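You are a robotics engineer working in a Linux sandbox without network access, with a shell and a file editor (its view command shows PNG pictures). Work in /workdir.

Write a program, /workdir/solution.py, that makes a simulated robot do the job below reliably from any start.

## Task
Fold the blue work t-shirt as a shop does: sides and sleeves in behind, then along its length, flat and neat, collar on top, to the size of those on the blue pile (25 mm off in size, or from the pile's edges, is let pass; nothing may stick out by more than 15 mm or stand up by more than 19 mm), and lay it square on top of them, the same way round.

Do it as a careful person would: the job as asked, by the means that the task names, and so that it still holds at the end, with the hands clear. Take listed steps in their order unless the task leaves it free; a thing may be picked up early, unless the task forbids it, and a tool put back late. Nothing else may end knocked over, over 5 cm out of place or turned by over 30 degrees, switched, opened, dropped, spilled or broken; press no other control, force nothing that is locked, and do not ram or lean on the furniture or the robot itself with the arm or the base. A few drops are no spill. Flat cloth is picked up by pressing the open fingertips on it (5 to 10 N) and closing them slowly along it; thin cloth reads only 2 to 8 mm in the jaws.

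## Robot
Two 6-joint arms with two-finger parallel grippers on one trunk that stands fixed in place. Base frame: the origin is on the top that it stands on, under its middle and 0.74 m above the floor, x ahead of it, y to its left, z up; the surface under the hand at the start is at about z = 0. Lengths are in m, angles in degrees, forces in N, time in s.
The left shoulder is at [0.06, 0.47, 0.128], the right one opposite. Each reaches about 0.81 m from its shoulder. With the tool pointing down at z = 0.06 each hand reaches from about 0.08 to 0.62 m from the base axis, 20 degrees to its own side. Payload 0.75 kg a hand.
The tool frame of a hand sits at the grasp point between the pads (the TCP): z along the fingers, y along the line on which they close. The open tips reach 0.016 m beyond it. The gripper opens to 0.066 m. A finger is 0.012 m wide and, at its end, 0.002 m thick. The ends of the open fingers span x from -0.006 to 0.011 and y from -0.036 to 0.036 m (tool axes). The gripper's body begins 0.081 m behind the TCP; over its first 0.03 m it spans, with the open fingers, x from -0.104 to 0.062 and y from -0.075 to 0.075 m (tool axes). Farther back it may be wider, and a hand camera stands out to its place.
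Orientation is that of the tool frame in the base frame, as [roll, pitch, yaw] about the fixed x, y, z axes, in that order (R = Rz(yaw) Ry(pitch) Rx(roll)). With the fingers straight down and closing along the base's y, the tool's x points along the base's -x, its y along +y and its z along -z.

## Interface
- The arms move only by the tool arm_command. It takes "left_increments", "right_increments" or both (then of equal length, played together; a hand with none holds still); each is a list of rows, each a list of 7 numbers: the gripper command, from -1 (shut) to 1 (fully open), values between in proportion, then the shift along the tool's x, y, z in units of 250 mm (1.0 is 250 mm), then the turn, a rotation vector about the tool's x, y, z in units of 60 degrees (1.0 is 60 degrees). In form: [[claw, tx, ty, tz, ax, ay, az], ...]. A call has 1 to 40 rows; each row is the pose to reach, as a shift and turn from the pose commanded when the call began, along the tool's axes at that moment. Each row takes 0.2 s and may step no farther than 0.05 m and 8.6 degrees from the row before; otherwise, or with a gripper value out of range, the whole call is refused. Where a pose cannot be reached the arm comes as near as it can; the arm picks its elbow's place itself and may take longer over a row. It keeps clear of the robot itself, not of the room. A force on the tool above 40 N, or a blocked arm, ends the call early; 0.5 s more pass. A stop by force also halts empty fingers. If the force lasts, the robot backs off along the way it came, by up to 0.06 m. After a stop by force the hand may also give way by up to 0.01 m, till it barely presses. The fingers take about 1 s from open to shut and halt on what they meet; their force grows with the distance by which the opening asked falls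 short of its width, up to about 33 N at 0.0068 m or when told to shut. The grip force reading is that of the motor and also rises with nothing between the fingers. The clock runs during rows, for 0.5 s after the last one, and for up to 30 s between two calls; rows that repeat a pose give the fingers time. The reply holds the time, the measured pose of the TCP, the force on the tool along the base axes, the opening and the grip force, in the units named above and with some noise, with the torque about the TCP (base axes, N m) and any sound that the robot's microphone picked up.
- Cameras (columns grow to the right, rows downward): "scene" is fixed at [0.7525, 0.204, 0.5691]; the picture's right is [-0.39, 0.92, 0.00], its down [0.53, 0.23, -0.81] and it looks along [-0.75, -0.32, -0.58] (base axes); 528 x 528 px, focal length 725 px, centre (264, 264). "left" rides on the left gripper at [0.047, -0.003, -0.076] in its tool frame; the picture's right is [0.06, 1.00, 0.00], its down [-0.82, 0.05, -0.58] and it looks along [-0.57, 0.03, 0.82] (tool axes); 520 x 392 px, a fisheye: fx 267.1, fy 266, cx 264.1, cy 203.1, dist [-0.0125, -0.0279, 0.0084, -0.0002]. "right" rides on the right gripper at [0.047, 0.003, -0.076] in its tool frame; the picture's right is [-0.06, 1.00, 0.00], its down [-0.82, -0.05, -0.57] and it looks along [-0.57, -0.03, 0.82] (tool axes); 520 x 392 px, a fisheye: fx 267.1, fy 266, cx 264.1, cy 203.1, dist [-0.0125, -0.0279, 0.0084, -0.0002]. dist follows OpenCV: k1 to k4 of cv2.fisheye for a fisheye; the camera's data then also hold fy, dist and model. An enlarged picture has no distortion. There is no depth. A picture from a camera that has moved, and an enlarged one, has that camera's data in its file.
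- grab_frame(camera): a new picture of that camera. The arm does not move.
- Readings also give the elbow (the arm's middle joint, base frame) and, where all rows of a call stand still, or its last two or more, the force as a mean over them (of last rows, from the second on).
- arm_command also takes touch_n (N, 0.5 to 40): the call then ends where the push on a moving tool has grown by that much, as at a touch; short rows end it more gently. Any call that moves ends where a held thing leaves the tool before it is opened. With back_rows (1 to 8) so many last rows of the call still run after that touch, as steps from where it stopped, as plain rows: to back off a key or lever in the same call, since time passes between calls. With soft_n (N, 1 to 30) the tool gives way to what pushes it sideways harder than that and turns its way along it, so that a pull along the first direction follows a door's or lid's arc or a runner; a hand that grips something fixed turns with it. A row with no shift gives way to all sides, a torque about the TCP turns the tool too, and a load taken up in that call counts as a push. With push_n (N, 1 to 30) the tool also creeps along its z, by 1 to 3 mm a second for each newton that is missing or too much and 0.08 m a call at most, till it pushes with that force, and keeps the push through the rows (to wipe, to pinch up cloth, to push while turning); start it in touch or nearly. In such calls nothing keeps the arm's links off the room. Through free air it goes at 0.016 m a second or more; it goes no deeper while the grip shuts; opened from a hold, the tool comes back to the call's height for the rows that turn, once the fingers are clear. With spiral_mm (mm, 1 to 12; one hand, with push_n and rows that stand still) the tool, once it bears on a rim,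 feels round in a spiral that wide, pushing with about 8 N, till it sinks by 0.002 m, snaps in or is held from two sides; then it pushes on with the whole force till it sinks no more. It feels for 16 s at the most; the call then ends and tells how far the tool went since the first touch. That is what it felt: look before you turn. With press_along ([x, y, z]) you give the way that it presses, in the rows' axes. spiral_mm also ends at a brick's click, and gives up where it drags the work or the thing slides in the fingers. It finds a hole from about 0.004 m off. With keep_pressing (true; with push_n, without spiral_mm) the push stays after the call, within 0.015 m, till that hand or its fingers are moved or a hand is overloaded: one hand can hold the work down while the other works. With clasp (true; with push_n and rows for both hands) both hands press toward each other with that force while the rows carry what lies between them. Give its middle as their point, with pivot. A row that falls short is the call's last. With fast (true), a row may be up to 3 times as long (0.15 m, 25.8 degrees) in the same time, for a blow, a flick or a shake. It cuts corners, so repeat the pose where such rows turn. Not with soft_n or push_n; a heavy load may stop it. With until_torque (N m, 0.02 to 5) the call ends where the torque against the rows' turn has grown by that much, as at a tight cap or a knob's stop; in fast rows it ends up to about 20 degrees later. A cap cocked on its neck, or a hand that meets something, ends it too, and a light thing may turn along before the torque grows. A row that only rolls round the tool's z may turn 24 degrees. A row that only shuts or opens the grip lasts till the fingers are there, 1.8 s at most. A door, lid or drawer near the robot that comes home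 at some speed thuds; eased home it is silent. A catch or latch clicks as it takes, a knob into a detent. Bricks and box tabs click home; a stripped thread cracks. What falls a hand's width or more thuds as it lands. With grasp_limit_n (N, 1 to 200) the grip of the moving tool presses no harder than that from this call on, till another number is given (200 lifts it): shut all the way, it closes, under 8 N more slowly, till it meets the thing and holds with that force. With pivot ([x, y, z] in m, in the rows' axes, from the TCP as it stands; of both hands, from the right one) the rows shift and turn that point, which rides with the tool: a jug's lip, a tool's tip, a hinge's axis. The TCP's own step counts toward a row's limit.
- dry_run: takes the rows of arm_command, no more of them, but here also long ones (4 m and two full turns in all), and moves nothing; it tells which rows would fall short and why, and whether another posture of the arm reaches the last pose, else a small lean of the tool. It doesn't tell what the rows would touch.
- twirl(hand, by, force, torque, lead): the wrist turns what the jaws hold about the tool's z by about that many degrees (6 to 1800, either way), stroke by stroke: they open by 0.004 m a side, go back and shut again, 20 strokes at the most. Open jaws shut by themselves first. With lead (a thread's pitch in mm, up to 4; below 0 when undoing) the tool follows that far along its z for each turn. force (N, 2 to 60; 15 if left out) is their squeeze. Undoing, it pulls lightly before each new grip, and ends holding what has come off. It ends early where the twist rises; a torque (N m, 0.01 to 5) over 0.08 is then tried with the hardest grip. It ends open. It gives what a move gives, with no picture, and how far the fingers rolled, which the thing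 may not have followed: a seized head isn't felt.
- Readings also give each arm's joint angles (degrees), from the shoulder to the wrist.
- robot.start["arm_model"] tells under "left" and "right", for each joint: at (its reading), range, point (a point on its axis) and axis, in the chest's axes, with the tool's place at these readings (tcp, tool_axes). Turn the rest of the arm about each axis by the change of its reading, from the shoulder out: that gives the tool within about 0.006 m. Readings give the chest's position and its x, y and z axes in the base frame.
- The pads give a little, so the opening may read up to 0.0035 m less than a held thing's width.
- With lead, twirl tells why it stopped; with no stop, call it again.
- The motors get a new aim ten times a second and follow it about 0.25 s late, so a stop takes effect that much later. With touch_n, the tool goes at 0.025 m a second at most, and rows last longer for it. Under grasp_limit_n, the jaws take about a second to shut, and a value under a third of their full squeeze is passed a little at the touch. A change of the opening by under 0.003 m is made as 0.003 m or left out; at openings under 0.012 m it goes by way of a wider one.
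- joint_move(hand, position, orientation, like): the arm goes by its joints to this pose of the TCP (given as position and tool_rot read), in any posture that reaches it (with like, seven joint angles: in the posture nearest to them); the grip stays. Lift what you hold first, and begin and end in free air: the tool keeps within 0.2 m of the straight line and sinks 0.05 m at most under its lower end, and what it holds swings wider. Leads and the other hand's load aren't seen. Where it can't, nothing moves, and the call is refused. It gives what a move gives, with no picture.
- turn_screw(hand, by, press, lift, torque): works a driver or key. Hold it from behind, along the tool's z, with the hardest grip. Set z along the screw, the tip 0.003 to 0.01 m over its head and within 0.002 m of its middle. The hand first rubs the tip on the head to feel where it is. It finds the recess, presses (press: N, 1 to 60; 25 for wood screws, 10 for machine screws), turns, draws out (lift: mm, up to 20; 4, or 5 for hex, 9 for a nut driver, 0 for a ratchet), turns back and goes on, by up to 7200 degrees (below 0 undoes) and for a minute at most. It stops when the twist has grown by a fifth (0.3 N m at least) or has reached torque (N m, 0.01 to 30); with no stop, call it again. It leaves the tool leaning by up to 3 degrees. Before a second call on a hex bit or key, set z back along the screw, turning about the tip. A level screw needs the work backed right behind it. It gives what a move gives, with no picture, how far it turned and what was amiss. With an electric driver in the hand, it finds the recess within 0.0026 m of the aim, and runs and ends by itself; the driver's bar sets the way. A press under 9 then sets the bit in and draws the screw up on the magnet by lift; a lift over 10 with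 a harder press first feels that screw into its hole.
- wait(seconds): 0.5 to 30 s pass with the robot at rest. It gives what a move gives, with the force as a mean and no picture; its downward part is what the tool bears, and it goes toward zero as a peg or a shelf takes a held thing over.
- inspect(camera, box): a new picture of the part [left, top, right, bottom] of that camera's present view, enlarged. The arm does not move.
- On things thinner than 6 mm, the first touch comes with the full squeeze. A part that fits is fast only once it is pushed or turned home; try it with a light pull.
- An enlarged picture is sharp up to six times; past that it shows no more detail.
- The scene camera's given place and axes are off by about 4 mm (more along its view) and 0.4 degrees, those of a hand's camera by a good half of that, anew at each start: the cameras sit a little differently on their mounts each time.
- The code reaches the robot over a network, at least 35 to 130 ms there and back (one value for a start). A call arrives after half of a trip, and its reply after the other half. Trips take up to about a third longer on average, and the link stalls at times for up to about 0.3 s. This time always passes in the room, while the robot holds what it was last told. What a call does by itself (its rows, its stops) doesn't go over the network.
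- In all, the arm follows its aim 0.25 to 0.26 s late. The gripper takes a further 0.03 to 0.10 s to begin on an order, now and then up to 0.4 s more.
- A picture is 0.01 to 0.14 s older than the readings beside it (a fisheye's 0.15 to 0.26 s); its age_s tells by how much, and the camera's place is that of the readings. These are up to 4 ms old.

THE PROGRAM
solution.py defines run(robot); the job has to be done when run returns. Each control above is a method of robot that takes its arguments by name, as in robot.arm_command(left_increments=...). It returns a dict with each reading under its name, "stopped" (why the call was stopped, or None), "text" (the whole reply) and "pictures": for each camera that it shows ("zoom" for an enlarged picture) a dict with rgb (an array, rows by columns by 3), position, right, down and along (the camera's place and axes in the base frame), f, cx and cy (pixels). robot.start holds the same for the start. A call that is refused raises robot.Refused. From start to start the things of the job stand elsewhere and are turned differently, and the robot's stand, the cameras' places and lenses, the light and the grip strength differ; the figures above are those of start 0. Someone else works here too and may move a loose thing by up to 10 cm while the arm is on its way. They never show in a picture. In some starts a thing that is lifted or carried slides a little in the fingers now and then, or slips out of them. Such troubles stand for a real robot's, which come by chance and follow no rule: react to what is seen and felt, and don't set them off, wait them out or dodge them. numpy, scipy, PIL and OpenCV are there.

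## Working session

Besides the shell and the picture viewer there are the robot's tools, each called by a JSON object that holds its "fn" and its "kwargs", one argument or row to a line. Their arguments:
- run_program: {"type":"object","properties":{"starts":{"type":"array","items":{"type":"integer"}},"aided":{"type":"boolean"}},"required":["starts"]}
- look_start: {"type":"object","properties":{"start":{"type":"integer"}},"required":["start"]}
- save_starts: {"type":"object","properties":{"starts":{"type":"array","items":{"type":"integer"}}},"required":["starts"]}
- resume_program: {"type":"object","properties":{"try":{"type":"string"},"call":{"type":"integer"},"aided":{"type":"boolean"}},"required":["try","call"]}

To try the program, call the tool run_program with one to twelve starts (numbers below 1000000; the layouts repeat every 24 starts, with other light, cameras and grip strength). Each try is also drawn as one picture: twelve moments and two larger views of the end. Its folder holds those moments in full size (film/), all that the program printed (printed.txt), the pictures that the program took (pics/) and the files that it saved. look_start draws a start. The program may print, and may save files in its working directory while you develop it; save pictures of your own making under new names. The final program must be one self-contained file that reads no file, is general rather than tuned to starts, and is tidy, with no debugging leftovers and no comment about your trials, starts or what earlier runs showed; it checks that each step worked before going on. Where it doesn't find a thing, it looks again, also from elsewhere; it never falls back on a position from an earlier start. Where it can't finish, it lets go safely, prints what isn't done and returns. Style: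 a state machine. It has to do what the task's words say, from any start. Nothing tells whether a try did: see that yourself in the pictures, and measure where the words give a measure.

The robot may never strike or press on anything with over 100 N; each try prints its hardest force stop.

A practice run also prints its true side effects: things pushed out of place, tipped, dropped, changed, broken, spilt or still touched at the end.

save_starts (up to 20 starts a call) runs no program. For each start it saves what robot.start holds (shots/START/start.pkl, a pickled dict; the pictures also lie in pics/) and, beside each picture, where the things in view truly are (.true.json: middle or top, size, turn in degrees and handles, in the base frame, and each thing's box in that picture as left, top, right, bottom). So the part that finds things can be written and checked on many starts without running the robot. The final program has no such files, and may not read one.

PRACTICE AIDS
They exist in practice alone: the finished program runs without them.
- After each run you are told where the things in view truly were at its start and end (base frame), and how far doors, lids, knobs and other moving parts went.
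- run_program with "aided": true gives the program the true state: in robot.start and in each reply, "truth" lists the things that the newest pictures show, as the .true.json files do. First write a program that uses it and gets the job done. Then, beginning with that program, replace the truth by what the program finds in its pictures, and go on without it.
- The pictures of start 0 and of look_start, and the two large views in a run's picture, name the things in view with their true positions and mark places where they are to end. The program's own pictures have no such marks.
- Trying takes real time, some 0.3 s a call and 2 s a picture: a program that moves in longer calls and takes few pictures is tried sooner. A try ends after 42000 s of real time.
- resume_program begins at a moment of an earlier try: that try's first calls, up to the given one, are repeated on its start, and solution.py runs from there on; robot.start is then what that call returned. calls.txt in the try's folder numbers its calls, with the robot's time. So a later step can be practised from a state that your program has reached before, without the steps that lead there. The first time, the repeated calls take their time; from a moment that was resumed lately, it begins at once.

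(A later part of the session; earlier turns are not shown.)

View /workdir/viz/s.png

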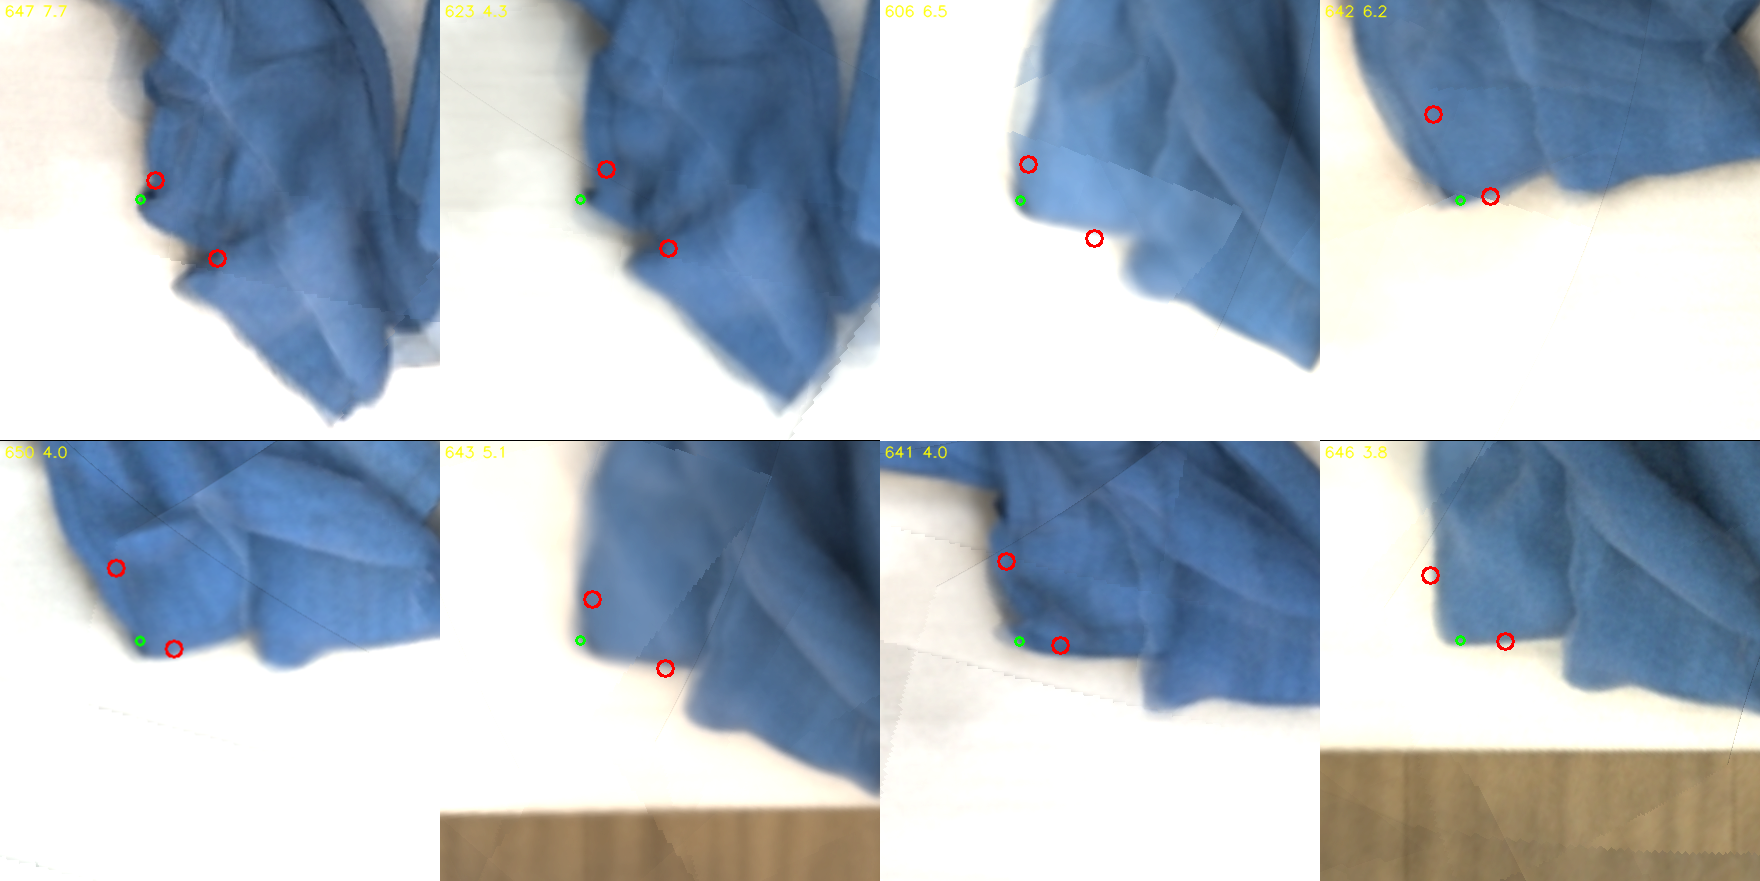

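```bash
cd /workdir && wc -l dev/*.py && cat dev/job.py
```

```text
    90 dev/ba.py
     8 dev/build.py
    46 dev/cam.py
   358 dev/core.py
    27 dev/data.py
    45 dev/devtail.py
    15 dev/early.py
     5 dev/ed.py
    63 dev/exp015.py
    22 dev/exp021.py
    34 dev/fake.py
    42 dev/fake2.py
   265 dev/find.py
    11 dev/first.py
    37 dev/fit.py
    15 dev/fit2.py
    20 dev/fric.py
     9 dev/fz.py
    12 dev/gap.py
    25 dev/height.py
   388 dev/job.py
    47 dev/kin.py
    13 dev/lay.py
   104 dev/lib.py
   108 dev/lib2.py
     7 dev/mkworld.py
    11 dev/mo.py
   273 dev/motion.py
     5 dev/msheet.py
    11 dev/osheet.py
    18 dev/overview.py
     8 dev/own.py
    20 dev/prof.py
    13 dev/pstat.py
    23 dev/pushes.py
    33 dev/rec.py
    25 dev/res.py
     9 dev/sc.py
    23 dev/sheet.py
    10 dev/show3.py
    13 dev/slabs.py
    12 dev/t1.py
    18 dev/t2.py
    18 dev/t3.py
    14 dev/tips.py
     5 dev/variants.py
    10 dev/views.py
    32 dev/x171.py
  2420 total
from motion import *


# ----------------------------------------------------------------- looking

def area(x_range, y_range):
    return Grid(x_range, y_range, 0.025).xy.reshape(-1, 2)


def around(points, margin):
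    return area(*zip(np.min(points, 0) - margin, np.max(points, 0) + margin))


class Scout:
    """Looks at parts of the table with the hand cameras."""

    SURVEY = ((0.27, 0.38, 0.33, 20, 0), (0.38, 0.22, 0.27, 75, 0), (0.24, 0.20, 0.32, -15, 0),
              (0.26, 0.22, 0.18, -50, 24), (0.42, 0.18, 0.20, -125, 0), (0.32, 0.23, 0.40, -100, 0),
              (0.44, 0.40, 0.26, -85, 0), (0.48, 0.40, 0.17, -150, 0), (0.32, 0.40, 0.40, -55, 0),
              (0.46, 0.40, 0.24, 100, 0))

    def __init__(self, hands):
        self.hands = hands
        self.y_range = -0.45, 0.45

    def survey(self, higher):
        """Views of the whole table from many postures of both arms."""
        views = []
        for x, y, z, yaw, lean in self.SURVEY:
            self.hands.move({hand: arm.reaching((x, -arm.sign * y, z + higher), -arm.sign * yaw, least=lean)
                             for hand, arm in self.hands.arm.items()}, rest=1, openings=dict.fromkeys(HANDS, OPEN))
            views += [self.hands.look(hand) for hand in HANDS]
        return views

    def scan(self, points, height):
        """Views that show the points from nearly above, taken with the free hands side by side."""
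        stands = [(hand, at(xy, height), yaw) for hand in self.hands.free() for arm in [self.hands.arm[hand]]
                  for xy in Grid((0.22, 0.53), (-0.6, 0.61), 0.06).xy.reshape(-1, 2) for yaw in (-90, -45, 0, 45, 90)
                  if self.y_range[0] < xy[1] < self.y_range[1] and xy[1] * arm.sign < 0.1 and arm.radius(xy) > 0.25
                  and arm.room(at(xy, height + 0.016), tool(yaw)) > 11]
        shown = np.array([self._shows(tip, yaw, points) for _, tip, yaw in stands])
        views, unseen = [], shown.any(0)
        while True:
            stop = {hand: (self.hands.tip(hand), None) for hand in HANDS if self.hands.holds(hand)}
            seconds = np.array([2 + max(norm(tip - self.hands.tip(hand)) / 0.24,
                                        abs(yaw - heading(-self.hands.pose(hand)[1][:, 0])) / 42)
                                for hand, tip, yaw in stands])
            looking = {}
            while len(stop) < len(HANDS):
                gain = (shown & unseen).sum(1) * [self._fits(hand, tip, stop) for hand, tip, _ in stands]
                best = int((gain / seconds).argmax())
                if gain[best] <= 0.03 * len(points):
                    break
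                hand, tip, yaw = stands[best]
                stop[hand] = looking[hand] = tip, tool(yaw)
                unseen &= ~shown[best]
            if not looking:
                return views
            aside = {hand: self.hands.parked(hand) for hand in HANDS
                     if hand not in stop and not self._fits(hand, self.hands.tip(hand), stop)}
            self.hands.move({**looking, **aside}, rest=1, openings=dict.fromkeys(looking, OPEN))
            views += [self.hands.look(hand) for hand in looking]

    def _fits(self, hand, tip, others):
        return hand not in others and all(self.hands.arm[hand].sign * (place[1] - tip[1]) > 0.29
                                          for place, _ in others.values())

    @staticmethod
    def _shows(tip, yaw, points):
        """The points that lie in the band beneath the camera or in the gap between the fingers."""
        ahead, aside = ((points - tip[:2] + 0.047 * direction(yaw)) @ rot_z(yaw)[:2, :2]).T / (tip[2] + 0.08)
        return (ahead > -0.07) & ((ahead < 0.42) & (np.abs(aside) < 0.85) | (ahead < 0.8) & (np.abs(aside) < 0.22))

    def find(self, what, finder, points):
        """Runs a finder on views of the points; looks again from other heights and more widely."""
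        for height, margin in ((0.29, 0), (0.33, 0.08), (0.22, 0.2)):
            found = finder(self.scan(around(points, margin) if margin else points, height))
            if found is not None:
                return found
        raise Failed(f"{what} was not found")


# --------------------------------------------------------------------- job

class Job:
    """The state machine. Each state does one step, checks it and returns the next state."""

    WORK_X, WORK_Y = (0.365, 0.385), -0.025
    FIRST, LIFT, SHIFT, INSET, ABOVE, DEEP = 0.05, 0.07, 0.0, 0.045, 0.004, 0.028
    TWIST, TAPER, FIRM = 12, 0.015, 24
    TAUT, BACK, LOW = 0.007, 0.41, 0.31

    def __init__(self, robot):
        self.hands = Hands(robot)
        self.arm = self.hands.arm
        self.scout = Scout(self.hands)
        self.pile = self.home = None
        self.shoulder = self.corner = self.heap = self.flat = self.strip = None

    def run(self):
        state, visits = self.survey, {}
        try:
            while state is not None:
                visits[state] = visits.get(state, 0) + 1
                if visits[state] > 4:
                    raise Failed(f"the step '{state.__name__}' did not work")
                note(self, state.__name__)
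                state = state()
        except Failed as failure:
            print("Not done:", failure)
            self.hands.let_go()
        self.hands.park(*HANDS)
        self.hands.move({LEFT: self.arm[LEFT].reaching((0.25, -0.02, 0.4))})

    # States

    def survey(self):
        views = []
        for higher in (0.0, 0.03):
            views += self.scout.survey(higher)
            if Calibration(list(self.arm.values()), views).solve() >= 80:
                break
        self.home = self.pile = discover_pile(Chart(views, ON_PILE))
        if self.pile is None:
            return self.survey
        chart = Chart(views, ON_TABLE)
        table_end = right_end_of_table(chart)
        self.scout.y_range = table_end + 0.12, max(self.pile.centre[1] + 0.05, 0.45)
        if not self.read_heap(chart):
            self.scout.find("the shirt", lambda views: self.read_heap(Chart(views, ON_TABLE)),
                            area((0.15, 0.62), (table_end, self.pile.centre[1])))
        note(self, "pile", vars(self.pile), table_end)
        return self.slide_heap if self.arm[LEFT].radius(self.corner) > 0.73 else self.pick_up

    def slide_heap(self):
        """The right hand slides the heap's broad end to where the left one can reach its corner."""
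        way = unit(self.arm[LEFT].shoulder[:2] - self.corner)
        shift = way * (self.arm[LEFT].radius(self.corner) - 0.68)
        start = self.corner + 0.05 * unit(way + self.heap.inward(self.corner))
        self.hands.make_way(RIGHT, [start, start + shift])
        self.hands.slide(RIGHT, start, start + shift)
        self.find_ends(self.shoulder + shift / 4, self.corner + shift)
        return self.slide_heap if self.arm[LEFT].radius(self.corner) > 0.74 else self.pick_up

    def pick_up(self):
        """Takes the shirt by a shoulder and the hem corner below it, and rests that corner on the pile."""
        inward = self.heap.inward(self.shoulder)
        shoulder = self.shoulder + 0.012 * inward
        corner = self.corner + 0.019 * self.heap.inward(self.corner)
        if not self.hands.pinch({LEFT: (corner, self.arm[LEFT].reaching(at(corner, 0), spare=26)[1]),
                                 RIGHT: (shoulder, self.arm[RIGHT].reaching(at(shoulder, 0), heading(-inward))[1])},
                                opening=0.05):
            self.find_ends(self.shoulder, self.corner)
            return self.pick_up
        rest = self.resting_place(self.pile)
        self.hands.carry(self.both(at(corner - [0.03, 0], 0.15), at(shoulder - [0.03, 0], 0.15)),
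                         {LEFT: self.arm[LEFT].reaching(at(rest - [0, 0.14], 0.27)), **self.escort(self.pile)},
                         {LEFT: self.arm[LEFT].reaching(at(rest - [0, 0.06], PILE_HEIGHT + 0.06))},
                         {LEFT: self.arm[LEFT].reaching(at(rest, PILE_HEIGHT + 0.012))})
        self.hands.grip({LEFT: 0.04})
        self.hands.move({LEFT: self.arm[LEFT].reaching(at(rest + [0, 0.03], 0.14))})
        note(self, "rested")
        return self.fetch_pile

    def fetch_pile(self):
        """Pushes the pile, with the hem corner on it, to where both hands can reach over it."""
        for _ in range(6):
            self.find_pile()
            ahead = self.pile.centre[1] - self.WORK_Y
            if ahead < 0.022 and abs(self.pile.heading) < 6 or ahead < -0.01:
                return self.spread
            goal = np.clip(self.pile.centre[0], *self.WORK_X), min(self.WORK_Y, self.pile.centre[1] - 0.025)
            self.push_pile(self.pile.moved(goal, 0), 0.022, self.escort)
            if not self.hands.holds(RIGHT):
                raise Failed("the shoulder was lost from the hand")
        raise Failed("the pile could not be pushed within reach")

    def spread(self):
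        """Hangs the shirt from the shoulder and the hem corner, and lays it face up across the pile."""
        for inside in (0.012, 0.035, 0.06):
            corner = self.resting_place(self.pile) - [0, inside]
            if self.hands.pinch({LEFT: (corner, self.arm[LEFT].reaching(at(corner, PILE_HEIGHT), spare=26)[1])},
                                floor=PILE_HEIGHT, opening=0.05):
                break
        else:
            raise Failed("the hem corner could not be taken again")
        hem_y = self.pile.centre[1] + 0.28
        top_y = hem_y - SHOULDER_TO_CORNER + inside - 0.012
        self.hands.carry(self.both((0.36, corner[1] + 0.05, 0.25), (0.4, top_y - 0.03, 0.45)),
                         self.both((0.45, hem_y, 0.57), (0.47, top_y, 0.55)),
                         self.both((0.55, hem_y, 0.56), (0.56, top_y, 0.52)), rest=2)
        note(self, "up")
        self.hands.carry(self.both((0.55, hem_y - 0.005, 0.52), (0.55, top_y, 0.44)),
                         self.both((0.21, hem_y - 0.007, 0.21), (0.25, top_y, 0.13)),
                         self.both((0.19, hem_y - 0.007, 0.1), (0.23, top_y, 0.07)), step=0.04)
        self.hands.grip(dict.fromkeys(HANDS, 0.046))
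        self.hands.move(self.both((0.21, hem_y + 0.02, 0.19), (0.25, top_y - 0.02, 0.18)))
        self.find_flat(area((0.28, 0.62), (top_y - 0.13, hem_y + 0.07)))
        return self.fold_sides

    def fold_sides(self):
        """Hangs the shirt along the far side's fold, then lays it back and forth so the near side goes under."""
        width = self.pile.width + 0.006
        shoulder, hem = self.flat.fold_line(width)
        down = unit(hem - shoulder)
        shoulder, hem, yaw = shoulder + 0.015 * down, hem - 0.015 * down, heading(down)
        note(self, "side", shoulder, hem)
        if not self.hands.pinch({LEFT: (hem, self.arm[LEFT].reaching(at(hem, 0), yaw - 180, yaw - 180, spare=26)[1]),
                                 RIGHT: (shoulder, tool(yaw))}, opening=0.045):
            self.find_flat(around([shoulder, hem], 0.14))
            return self.fold_sides
        span = SHOULDER_TO_HEM - 0.03
        hem_y, near, taper = 0.225, 0.175, self.TAPER

        def stop(x, z, slack=0.0, skew=(0.0, 0.0)):
            return {LEFT: self.arm[LEFT].reaching((x, hem_y - slack / 2, z), -90),
                    RIGHT: self.arm[RIGHT].reaching((x + skew[0], hem_y - span + slack / 2, z + skew[1]), 90)}

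        self.hands.carry(stop(0.44, 0.13, 0.03), stop(0.38, 0.35, 0.01), stop(0.37, 0.53), rest=2)
        note(self, "hang2")
        self.hands.carry(stop(0.37, 0.49), stop(near, width + 0.027, 0, (taper / 2, -taper)), step=0.03, rest=2)
        note(self, "turn")
        short = -taper / 2, 0
        self.hands.carry(stop(near + 0.155, 0.178, 0, short[::-1]), stop(near + 0.286, 0.045, 0, short),
                         stop(near + 0.296, 0.015, 0.025, short), step=0.03)
        self.hands.grip(dict.fromkeys(HANDS, 0.03))
        self.hands.move(stop(near + 0.31, 0.14, 0.01, short))
        self.find_strip(area((0.15, 0.57), (hem_y - span - 0.08, hem_y + 0.04)))
        return self.fold_and_lay

    def fold_and_lay(self):
        """Hangs the strip along the fold across it, and lays it on the pile from the collar on."""
        across = self.strip.heading + 90
        middle = self.strip.point(self.pile.length / 2 + 0.018, 0)
        note(self, "strip", vars(self.strip), vars(self.pile), middle)

        def grips(inset):
            pair = self.pair(middle, self.strip.width / 2 - inset, across, PILE_HEIGHT)
            return {hand: (tip[:2], axes) for hand, (tip, axes) in pair.items()}

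        self.hands.move(self.pair(middle, self.strip.width / 2, across, 0.18))
        if not self.hands.pinch(grips(self.FIRST), floor=PILE_HEIGHT + 0.004, opening=OPEN, force=15, firm=self.FIRM):
            self.hands.park(*HANDS)
            self.find_strip(around(np.r_[self.strip.corners(), self.pile.corners()], 0.06))
            return self.fold_and_lay
        self.hands.move(self.pair(middle, self.strip.width / 2 - self.FIRST, across, PILE_HEIGHT + 0.07), step=0.02)
        if min(self.hands.opening(hand) for hand in HANDS) < 0.0054:
            self.hands.take_ridge(grips(self.FIRST), grips(self.FIRST), self.LIFT, self.SHIFT, self.ABOVE)
            self.TWIST = 12
        deep = self.DEEP
        half = norm((self.hands.tip(LEFT) - self.hands.tip(RIGHT))[:2]) / 2 + self.TAUT

        def over_pile(before_fold, z, turn=0):
            return self.pair(self.pile.point(self.pile.length / 2 - before_fold, -0.006), half,
                             self.pile.heading + 90 + turn, PILE_HEIGHT + z, self.TWIST)

        self.hands.carry(self.pair(middle, half - self.TAUT / 2, across, 0.15),
                         self.pair(middle + [-0.015, 0], half, across - 5, 0.27, self.TWIST / 2),
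                         over_pile(0.235, 0.32, 72), over_pile(0.26, 0.37, 58), over_pile(0.29, 0.38, 40),
                         over_pile(0.33, 0.38, 20), over_pile(self.BACK - 0.04, 0.38), over_pile(self.BACK, 0.35),
                         step=0.035, rest=2)
        note(self, "hang3")
        self.hands.carry(over_pile(self.BACK, self.LOW - deep), over_pile(self.BACK - 0.03, self.LOW - 0.03 - deep),
                         over_pile(0.2 + deep / 2, 0.145 - deep / 2), step=0.03)
        note(self, "mid")
        self.hands.carry(over_pile(0.035 + deep, 0.025), over_pile(0.017 + deep, 0.012), step=0.03, rest=1)
        note(self, "down")
        self.hands.grip(dict.fromkeys(HANDS, 0.024))
        self.hands.move(over_pile(-0.012, 0.03), over_pile(-0.02, 0.05), over_pile(0.0, 0.1), step=0.03)
        note(self, "laid")
        return self.pat_down

    def pat_down(self):
        """Presses the fold and the side edges flat."""
        end, side = self.pile.length / 2 - 0.018, self.pile.width / 2 - 0.022
        spots = [(end, side, -side / 3), (end, side / 3, -side)]
        spots += [(end - back, side, -side) for back in (0.08, 0.17, 0.26)]
        self.hands.pat([{hand: (tip[:2], axes) for hand, (tip, axes) in self.pair(
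            self.pile.point(along, (left + right) / 2), (left - right) / 2, self.pile.heading + 90, 0.1).items()}
            for along, left, right in spots], PILE_HEIGHT + 0.014)
        self.hands.move(self.pair(self.pile.centre, 0.18, 90, 0.25))
        note(self, "patted")
        self.scout.scan(around(self.pile.corners(), 0.04), 0.29)
        return self.return_pile

    def return_pile(self):
        """Pushes the pile back to where it was."""
        steer = np.clip(heading(self.home.centre - self.pile.centre) - 88, -4, min(8, self.home.heading + 16))
        goal = self.clear_of_foot(self.home.moved(self.home.centre, steer))
        for _ in range(7):
            self.push_pile(goal, 0.04)
            self.find_pile(ON_SHIRT)
            if norm(self.pile.centre - self.home.centre) < 0.033 and abs(self.pile.heading - self.home.heading) < 22:
                note(self, "end")
                return None
        raise Failed("the pile could not be pushed back to its place")

    # Poses of the hands

    def both(self, left, right):
        return {LEFT: self.arm[LEFT].reaching(left), RIGHT: self.arm[RIGHT].reaching(right)}

    def pair(self, middle, half, line, z, twist=0.0):
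        """Both hands on a fold, leaning away from each other; for reach they roll about the fold and no other way."""
        rolls = [Rotation.from_rotvec(at(direction(line), 0) * roll, degrees=True).as_matrix()
                 for roll in sorted(range(-60, 61, 2), key=abs)]
        return {hand: self.arm[hand].first_in_reach(at(middle - half * direction(inward), z),
                                                    [roll @ tool(inward, tilt + twist, inward) for roll in rolls],
                                                    8 if z < 0.2 else 14)
                for hand, inward, tilt in ((LEFT, line - 180, 26), (RIGHT, line, 12))}

    @staticmethod
    def resting_place(pile):
        return pile.point(-0.04, 0.01)

    def escort(self, pile):
        """Where the right hand holds the shoulder, with some slack, while the hem corner rests on the pile."""
        corner = self.resting_place(pile)
        y = np.clip(corner[1] - 0.48, -0.4, 0.09)
        rise = np.sqrt(max((SHOULDER_TO_CORNER - 0.07) ** 2 - (corner[1] - y) ** 2, 0.01))
        return {RIGHT: self.arm[RIGHT].reaching((0.35, y, PILE_HEIGHT + min(rise, 0.36)))}

    def clear_of_foot(self, box):
        """The box, moved ahead as far as it takes to stay off the left arm's foot."""
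        def room(box):
            whole = box.length / 2 + 0.03, box.width / 2 + 0.01
            return norm(np.maximum(np.abs(box.own(self.arm[LEFT].shoulder[:2])) - whole, 0))

        while room(box) < min(room(self.home) + 0.01, 0.11):
            box = box.moved(box.centre + [0.002, 0], box.heading)
        return box

    def push_pile(self, goal, *how):
        """One push toward a goal, on a way that keeps clear of the left arm's foot."""
        way = goal.centre - self.pile.centre
        way *= min(1, Push.LONGEST / norm(way))
        for part in (0.4, 0.6, 0.8, 1.0):
            passing = goal.moved(self.pile.centre + way * part, self.pile.heading * (1 - part) + goal.heading * part)
            way[0] += (self.clear_of_foot(passing).centre[0] - passing.centre[0]) / part
        note(self, "push", self.pile.centre, self.pile.heading, self.pile.centre + way, goal.heading)
        self.pile = self.hands.push(self.pile, goal.moved(self.pile.centre + way, goal.heading), *how)
        note(self, "plan", self.pile.centre, self.pile.heading)

    # Finding things again

    def read_heap(self, chart):
        self.heap = largest_cloth(chart, self.pile)
        ends = self.heap and ends_of_heap(self.heap)
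        if ends:
            self.shoulder, self.corner = ends
        return ends

    def find_ends(self, shoulder, corner):
        def finder(views):
            heap = largest_cloth(Chart(views, ON_TABLE), self.pile)
            ends = heap and [nearest_corner(heap, point, 0.06) for point in (shoulder, corner)]
            return (heap, *ends) if ends and all(end is not None for end in ends) else None

        points = around([shoulder, corner], 0.1)
        self.heap, self.shoulder, self.corner = self.scout.find("the shirt's shoulder or corner", finder, points)

    def find_flat(self, points):
        def finder(views):
            outline = largest_cloth(Chart(views, ON_TABLE))
            flat = outline and FlatShirt(outline)
            return flat if flat and flat.is_spread() else None

        self.flat = self.scout.find("a spread shirt", finder, points)

    def find_strip(self, points):
        def finder(views):
            strip = find_strip(Chart(views, ON_TABLE), self.pile)
            if strip is not None:
                whole = Box(strip.centre, strip.heading, 2 * NECK_TO_CORNER, strip.width)
                self.pile = track_box(Chart(views, ON_PILE), self.pile, whole) or self.pile
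            return strip

        self.strip = self.scout.find("the shirt with its sides folded in", finder, points)

    def find_pile(self, height=ON_PILE):
        ends = [self.pile.point(along, left) for along in np.linspace(0.4, 1.15, 5) * self.pile.length / 2
                for left in np.linspace(-1.15, 1.15, 7) * self.pile.width / 2]
        self.pile = self.scout.find("the pile", lambda views: track_box(Chart(views, height), self.pile),
                                    np.array(ends))


def run(robot):
    Job(robot).run()
```

```bash
cd /workdir && cat dev/motion.py
```

```text
from find import *


# ------------------------------------------------------------------ motion

def claw_for(opening):
    return float(np.clip(opening / 0.033 - 1, -1, 1))


class Push:
    """One push on a long side that takes a flat box toward a goal: the place on it and where the box ends."""

    GYRATION, BALANCE, LONGEST = 0.03, -0.011, 0.3

    def __init__(self, box, goal, keep_from, share):
        self.box = box
        error = box.own(goal.centre)
        self.inward = inward = np.array([0.0, 1.0 if error[1] > 0 else -1.0])
        tangent = np.array([-inward[1], 0.0])
        slant = np.clip(wrap(heading(error) - heading(inward)), -25, 25)
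        way = direction(heading(inward) + slant)
        length = np.clip(error @ way, 0.025, self.LONGEST * share)
        depth, room = box.width / 2, (box.length / 2 - 0.055) * min(1, 2 * share)
        offsets = np.linspace(-room, room, 41)
        contacts = offsets[:, None] * tangent - (depth + 0.008) * inward + [self.BALANCE, 0]
        arms = -(offsets + depth * np.tan(np.radians(slant))) * np.cos(np.radians(slant))
        turns = np.degrees(arms * length / self.GYRATION)
        cramped = np.linalg.norm(box.centre + contacts @ box.axes().T - keep_from, axis=1) < 0.23
        best = (np.abs(turns - wrap(goal.heading - box.heading)) + 100 * cramped).argmin()
        self.slip = np.array([length * np.clip(0.5 * way[0] - 0.06, -0.14, 0.1), 0])
        self.contact = contacts[best] - self.slip / 2
        self.end = box.moved(box.point(*(way * length)), box.heading + turns[best])

    def path(self, clear=0.0, sag=0.0):
        """Places and headings of the finger tips from just outside the box on; they slip along it as they go."""
        return [(at(box.point(*(self.contact + beside)), z), box.heading + heading(self.inward))
                for box, beside, z in ((self.box, -clear * self.inward, 0.011), (self.box, 0, 0.012),
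                                       (self.end, self.slip + 0.01 * self.inward, 0.012 + sag))]


class Hands:
    """Moves the hands through true poses, and takes their pictures."""

    STEP, TURN = 0.048, 8.4
    PARKED = np.array([0.32, 0.42, 0.3])

    def __init__(self, robot):
        self.robot, self.reading = robot, robot.start
        self.arm = {hand: Arm(hand, robot.start) for hand in HANDS}
        self.aim = {hand: self._read(hand) for hand in HANDS}
        for hand, (place, axes) in self.aim.items():
            if np.abs(axes - tool(0)).max() < 0.025:  # a hand that is told to point down sags a little
                self.aim[hand] = place, tool(0)
        self.claw = {hand: claw_for(self.opening(hand)) for hand in HANDS}

    def _read(self, hand):
        turn = Rotation.from_euler("xyz", self.reading[hand + "_tool_rot"], degrees=True)
        return np.array(self.reading[hand + "_position"]), turn.as_matrix()

    def pose(self, hand):
        arm = self.arm[hand]
        return arm.corrected(arm.joints(self.reading), *self._read(hand))

    def tip(self, hand):
        place, axes = self.pose(hand)
        return place + tip_offset(axes)

    def yaw(self, hand):
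        return heading(self.pose(hand)[1][:, 1]) - 90

    def lag(self, hand):
        """How far the tool rests from its command."""
        return self._read(hand)[0] - self.aim[hand][0]

    def opening(self, hand):
        return self.reading[hand + "_gripper_width"]

    def look(self, hand):
        reply = self.robot.grab_frame(camera=hand)
        return View(self.arm[hand], reply["pictures"][hand], self.reading)

    def move(self, *stops, step=STEP, rest=0, openings=None):
        """Each stop maps hands to (place of the tips, axes). Returns why it ended early, or None."""
        for hand, opening in (openings or {}).items():
            self.claw[hand] = claw_for(opening)
        hands = [hand for hand in HANDS if any(hand in stop for stop in stops)]
        here, rows = {hand: self.aim[hand] for hand in hands}, []
        for stop in stops:
            there = dict(here)
            for hand, (tip, axes) in stop.items():
                there[hand] = self.arm[hand].motor_pose(tip - tip_offset(axes), axes)
            for row in self._between(here, there, step):
                row = {hand: self.arm[hand].within_reach(*row[hand]) for hand in hands}
                rows += self._straight(here, row, step)
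                here = row
        return self._play(rows + [here] * rest)

    def grip(self, openings):
        for hand, opening in openings.items():
            self.claw[hand] = claw_for(opening)
        return self._play([{hand: self.aim[hand] for hand in openings}])

    def holds(self, hand):
        return self.claw[hand] < -0.95 and self.opening(hand) > 0.0012

    def free(self):
        return [hand for hand in HANDS if not self.holds(hand)]

    def parked(self, hand):
        return self.PARKED * [1, -self.arm[hand].sign, 1], tool(0)

    def park(self, *hands):
        self.move({hand: self.parked(hand) for hand in hands})

    def make_way(self, hand, places):
        """Parks the other hand if it is free and near any of the places."""
        other = LEFT if hand == RIGHT else RIGHT
        apart = min(self.arm[hand].sign * (self.tip(other)[1] - place[1]) for place in places)
        if apart < 0.3 and not self.holds(other):
            self.park(other)

    def rise(self, *hands, by=0.12):
        self.move({hand: self.arm[hand].reaching(self.tip(hand) + [0, 0, by], self.yaw(hand)) for hand in hands})

    def let_go(self):
        """Lowers what the hands hold, opens them and lifts them clear."""
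        holding = [hand for hand in HANDS if self.holds(hand)]
        if holding:
            self.move({hand: self.arm[hand].reaching(np.minimum(self.tip(hand), [0.45, 1, 0.11]), self.yaw(hand))
                       for hand in holding}, step=0.03)
            self.grip(dict.fromkeys(holding, OPEN))
        self.rise(*HANDS)

    def hover(self, spots, floor, opening, come_in=0.11):
        """Brings the tips over their spots, each (xy, axes); returns how far they rest from there."""
        self.move(*({hand: self.arm[hand].leaning_out(at(xy, floor + height), axes)
                     for hand, (xy, axes) in spots.items()} for height in (come_in, 0.07)),
                  {hand: (at(xy, floor + 0.025), axes) for hand, (xy, axes) in spots.items()},
                  openings=dict.fromkeys(spots, opening))
        return {hand: self.tip(hand) - at(xy, floor + 0.025) for hand, (xy, _) in spots.items()}

    def give(self, hand, xy, force):
        """How far below a surface the tips must be sent to press on it with a force."""
        return force * max(self.arm[hand].radius(xy) ** 2 / 350, 0.0003) - 0.002

    def pinch(self, grips, floor=0.0, opening=0.045, force=8, firm=0):
        """Presses the open tips on the cloth and shuts them. Lets go again unless all hands hold some."""
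        off = self.hover(grips, floor, opening)
        note(self, "hover")
        asked = dict.fromkeys(grips, force)
        for _ in range(4):
            self.move({hand: (at(xy, floor - self.give(hand, xy, asked[hand])) - off[hand], axes)
                       for hand, (xy, axes) in grips.items()}, step=0.02)
            missing = {hand: max(firm - self.reading[hand + "_wrist_force"][2], 0) for hand in grips}
            if not firm or max(missing.values()) < 1.5:
                break
            asked = {hand: asked[hand] + min(missing[hand], 12) for hand in grips}
        self.grip(dict.fromkeys(grips, 0))
        self.off, self.pressed = off, {hand: self.tip(hand)[2] for hand in grips}
        if all(self.holds(hand) for hand in grips):
            return True
        self.grip(dict.fromkeys(grips, opening))
        self.rise(*grips, by=0.2)
        return False

    def take_ridge(self, pinched, grips, lift, shift, above):
        """Lifts pinched cloth till the layers beneath rise into its ridge, lets that stand and takes all of it."""
        def over(spots, height, along=0.0):
            return {hand: self.arm[hand].leaning_out(
                at(xy + along * way, self.pressed[hand] + height) - self.off[hand], axes)
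                for hand, (xy, axes) in spots.items()}

        way = unit(pinched[LEFT][1][:2, 1])
        sways = [over(pinched, lift, shift), over(pinched, lift, -shift), over(pinched, lift)] if shift else []
        self.move(over(pinched, lift + 0.015), *sways, over(pinched, 0.028), step=0.015)
        self.grip(dict.fromkeys(grips, 0.06))
        note(self, "ridge")
        self.move(over(grips, 0.028), over(grips, above), step=0.012)
        self.grip(dict.fromkeys(grips, 0))
        note(self, "regrip")

    def carry(self, *stops, **how):
        stopped = self.move(*stops, **how)
        if stopped:
            raise Failed(f"a hand did not get where it was sent ({stopped})")
        if not all(self.holds(hand) for hand in stops[0]):
            raise Failed("the shirt slipped from a hand")

    def slide(self, hand, start, end):
        """Presses on cloth and slides it over the table."""
        axes = self.arm[hand].reaching(at(max(start, end, key=self.arm[hand].radius), 0), spare=26)[1]
        off = self.hover({hand: (start, axes)}, 0.006, 0.04)[hand]
        self.move(*({hand: (at(xy, 0.006 - self.give(hand, xy, 5)) - off, axes)} for xy in (start, end)), step=0.02)
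        self.move({hand: (at(end, 0.07), axes)})
        self.rise(hand, by=0.18)

    def push(self, box, goal, clear, escort=lambda box: {}):
        """Pushes a box low on its side with open finger tips; `escort` moves the other hand along with it."""
        for share in (1.0, 0.8, 0.6, 0.4, 0.25):
            push = Push(box, goal, self.arm[LEFT].shoulder[:2], share)
            near_wall = push.inward[1] < 0 and push.path(clear)[0][0][1] > self.arm[LEFT].shoulder[1] - 0.05
            sag = 0.007 if push.inward[1] > 0 else np.interp(push.end.centre[1], (0.0, 0.15), (-0.002, 0.003))
            ways = {hand: [self.arm[hand].reaching(tip, yaw, yaw, 0 if near_wall else 22)
                           for tip, yaw in push.path(clear, sag)] for hand in self.free()}
            room = {hand: min(self.arm[hand].room(tip + [0, 0, up] - tip_offset(axes), axes)
                              for tip, axes in way for up in (0, 0.04)) for hand, way in ways.items()}
            hand = max(room, key=room.get)
            if room[hand] > 12 and (share < 0.5 or abs(push.end.heading - goal.heading) < 4):
                break
        way = ways[hand]
        self.make_way(hand, [tip for tip, _ in way])
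        off = self.hover({hand: (way[0][0][:2], way[0][1])}, way[0][0][2], OPEN, 0.14)[hand]
        note(self, "hover")
        stopped = self.move(*({hand: (tip - off, axes), **escort(where)}
                              for (tip, axes), where in zip(way, (box, box, push.end))), step=0.018, rest=1)
        tip, axes = self.tip(hand), self.pose(hand)[1]
        back = tip[:2] - clear * direction(push.path()[-1][1])
        self.move(*({hand: self.arm[hand].leaning_out(at(back, z), axes)} for z in (0.02, 0.09, 0.16)))
        return box.moved(box.centre + (tip - way[1][0])[:2], box.heading) if stopped else push.end

    def pat(self, stops, floor, force=9):
        """Presses the tips down at one set of spots, each (xy, axes), after another."""
        off = self.hover(stops[0], floor + 0.02, 0.024)
        self.move(*({hand: (at(xy, floor + (0.04 if lifted else -self.give(hand, xy, force))) - off[hand], axes)
                     for hand, (xy, axes) in spots.items()} for spots in stops for lifted in (1, 0, 0, 1)))

    def _between(self, here, there, step):
        """Rows along straight lines; a wide swing of a joint goes by way of its middle."""
        joints = {hand: (self.arm[hand].inverse(*here[hand]), self.arm[hand].inverse(*there[hand])) for hand in here}
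        if any(np.abs(a - b).max() > 130 or np.trace(here[hand][1].T @ there[hand][1]) < -0.3
               for hand, (a, b) in joints.items()):
            half = {hand: ((here[hand][0] + there[hand][0]) / 2, self.arm[hand].forward((a + b) / 2)[1])
                    for hand, (a, b) in joints.items()}
            return self._straight(here, half, step) + self._straight(half, there, step)
        return self._straight(here, there, step)

    def _straight(self, here, there, step):
        shift = {hand: there[hand][0] - here[hand][0] for hand in here}
        turn = {hand: Rotation.from_matrix(here[hand][1].T @ there[hand][1]).as_rotvec() for hand in here}
        count = int(max(max(norm(shift[hand]) / step, np.degrees(norm(turn[hand])) / self.TURN) for hand in here)) + 1
        return [{hand: (here[hand][0] + shift[hand] * part,
                        here[hand][1] @ Rotation.from_rotvec(turn[hand] * part).as_matrix()) for hand in here}
                for part in np.arange(1, count + 1) / count]

    def _play(self, rows):
        """Sends rows; after one that falls short it goes on from where the hands are."""
        detours = 0
        while rows:
            self._send(rows[:40])
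            hands = list(rows[0])
            short = "out of reach" in self.reading["text"] and any(norm(self.lag(hand)) > 0.025 for hand in hands)
            if not short and not self.reading["stopped"]:
                rows = rows[40:]
                continue
            here = {hand: self._read(hand) for hand in hands}
            self.aim.update(here)
            done = np.argmin([sum(norm(row[hand][0] - here[hand][0]) for hand in hands) for row in rows])
            rows, detours = rows[done + 2:], detours + 1
            if self.reading["stopped"] or not rows or detours > 4:
                return self.reading["stopped"] or "out of reach"
            rows = self._straight(here, rows[0], self.STEP) + rows[1:]
        return None

    def _send(self, rows):
        increments = {}
        for hand in rows[0]:
            place, axes = self.aim[hand]
            increments[hand + "_increments"] = [
                [self.claw[hand], *(axes.T @ (row[hand][0] - place) / 0.25).tolist(),
                 *(Rotation.from_matrix(axes.T @ row[hand][1]).as_rotvec(degrees=True) / 60).tolist()]
                for row in rows]
        self.reading = self.robot.arm_command(**increments)
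        self.aim.update(rows[-1])
```

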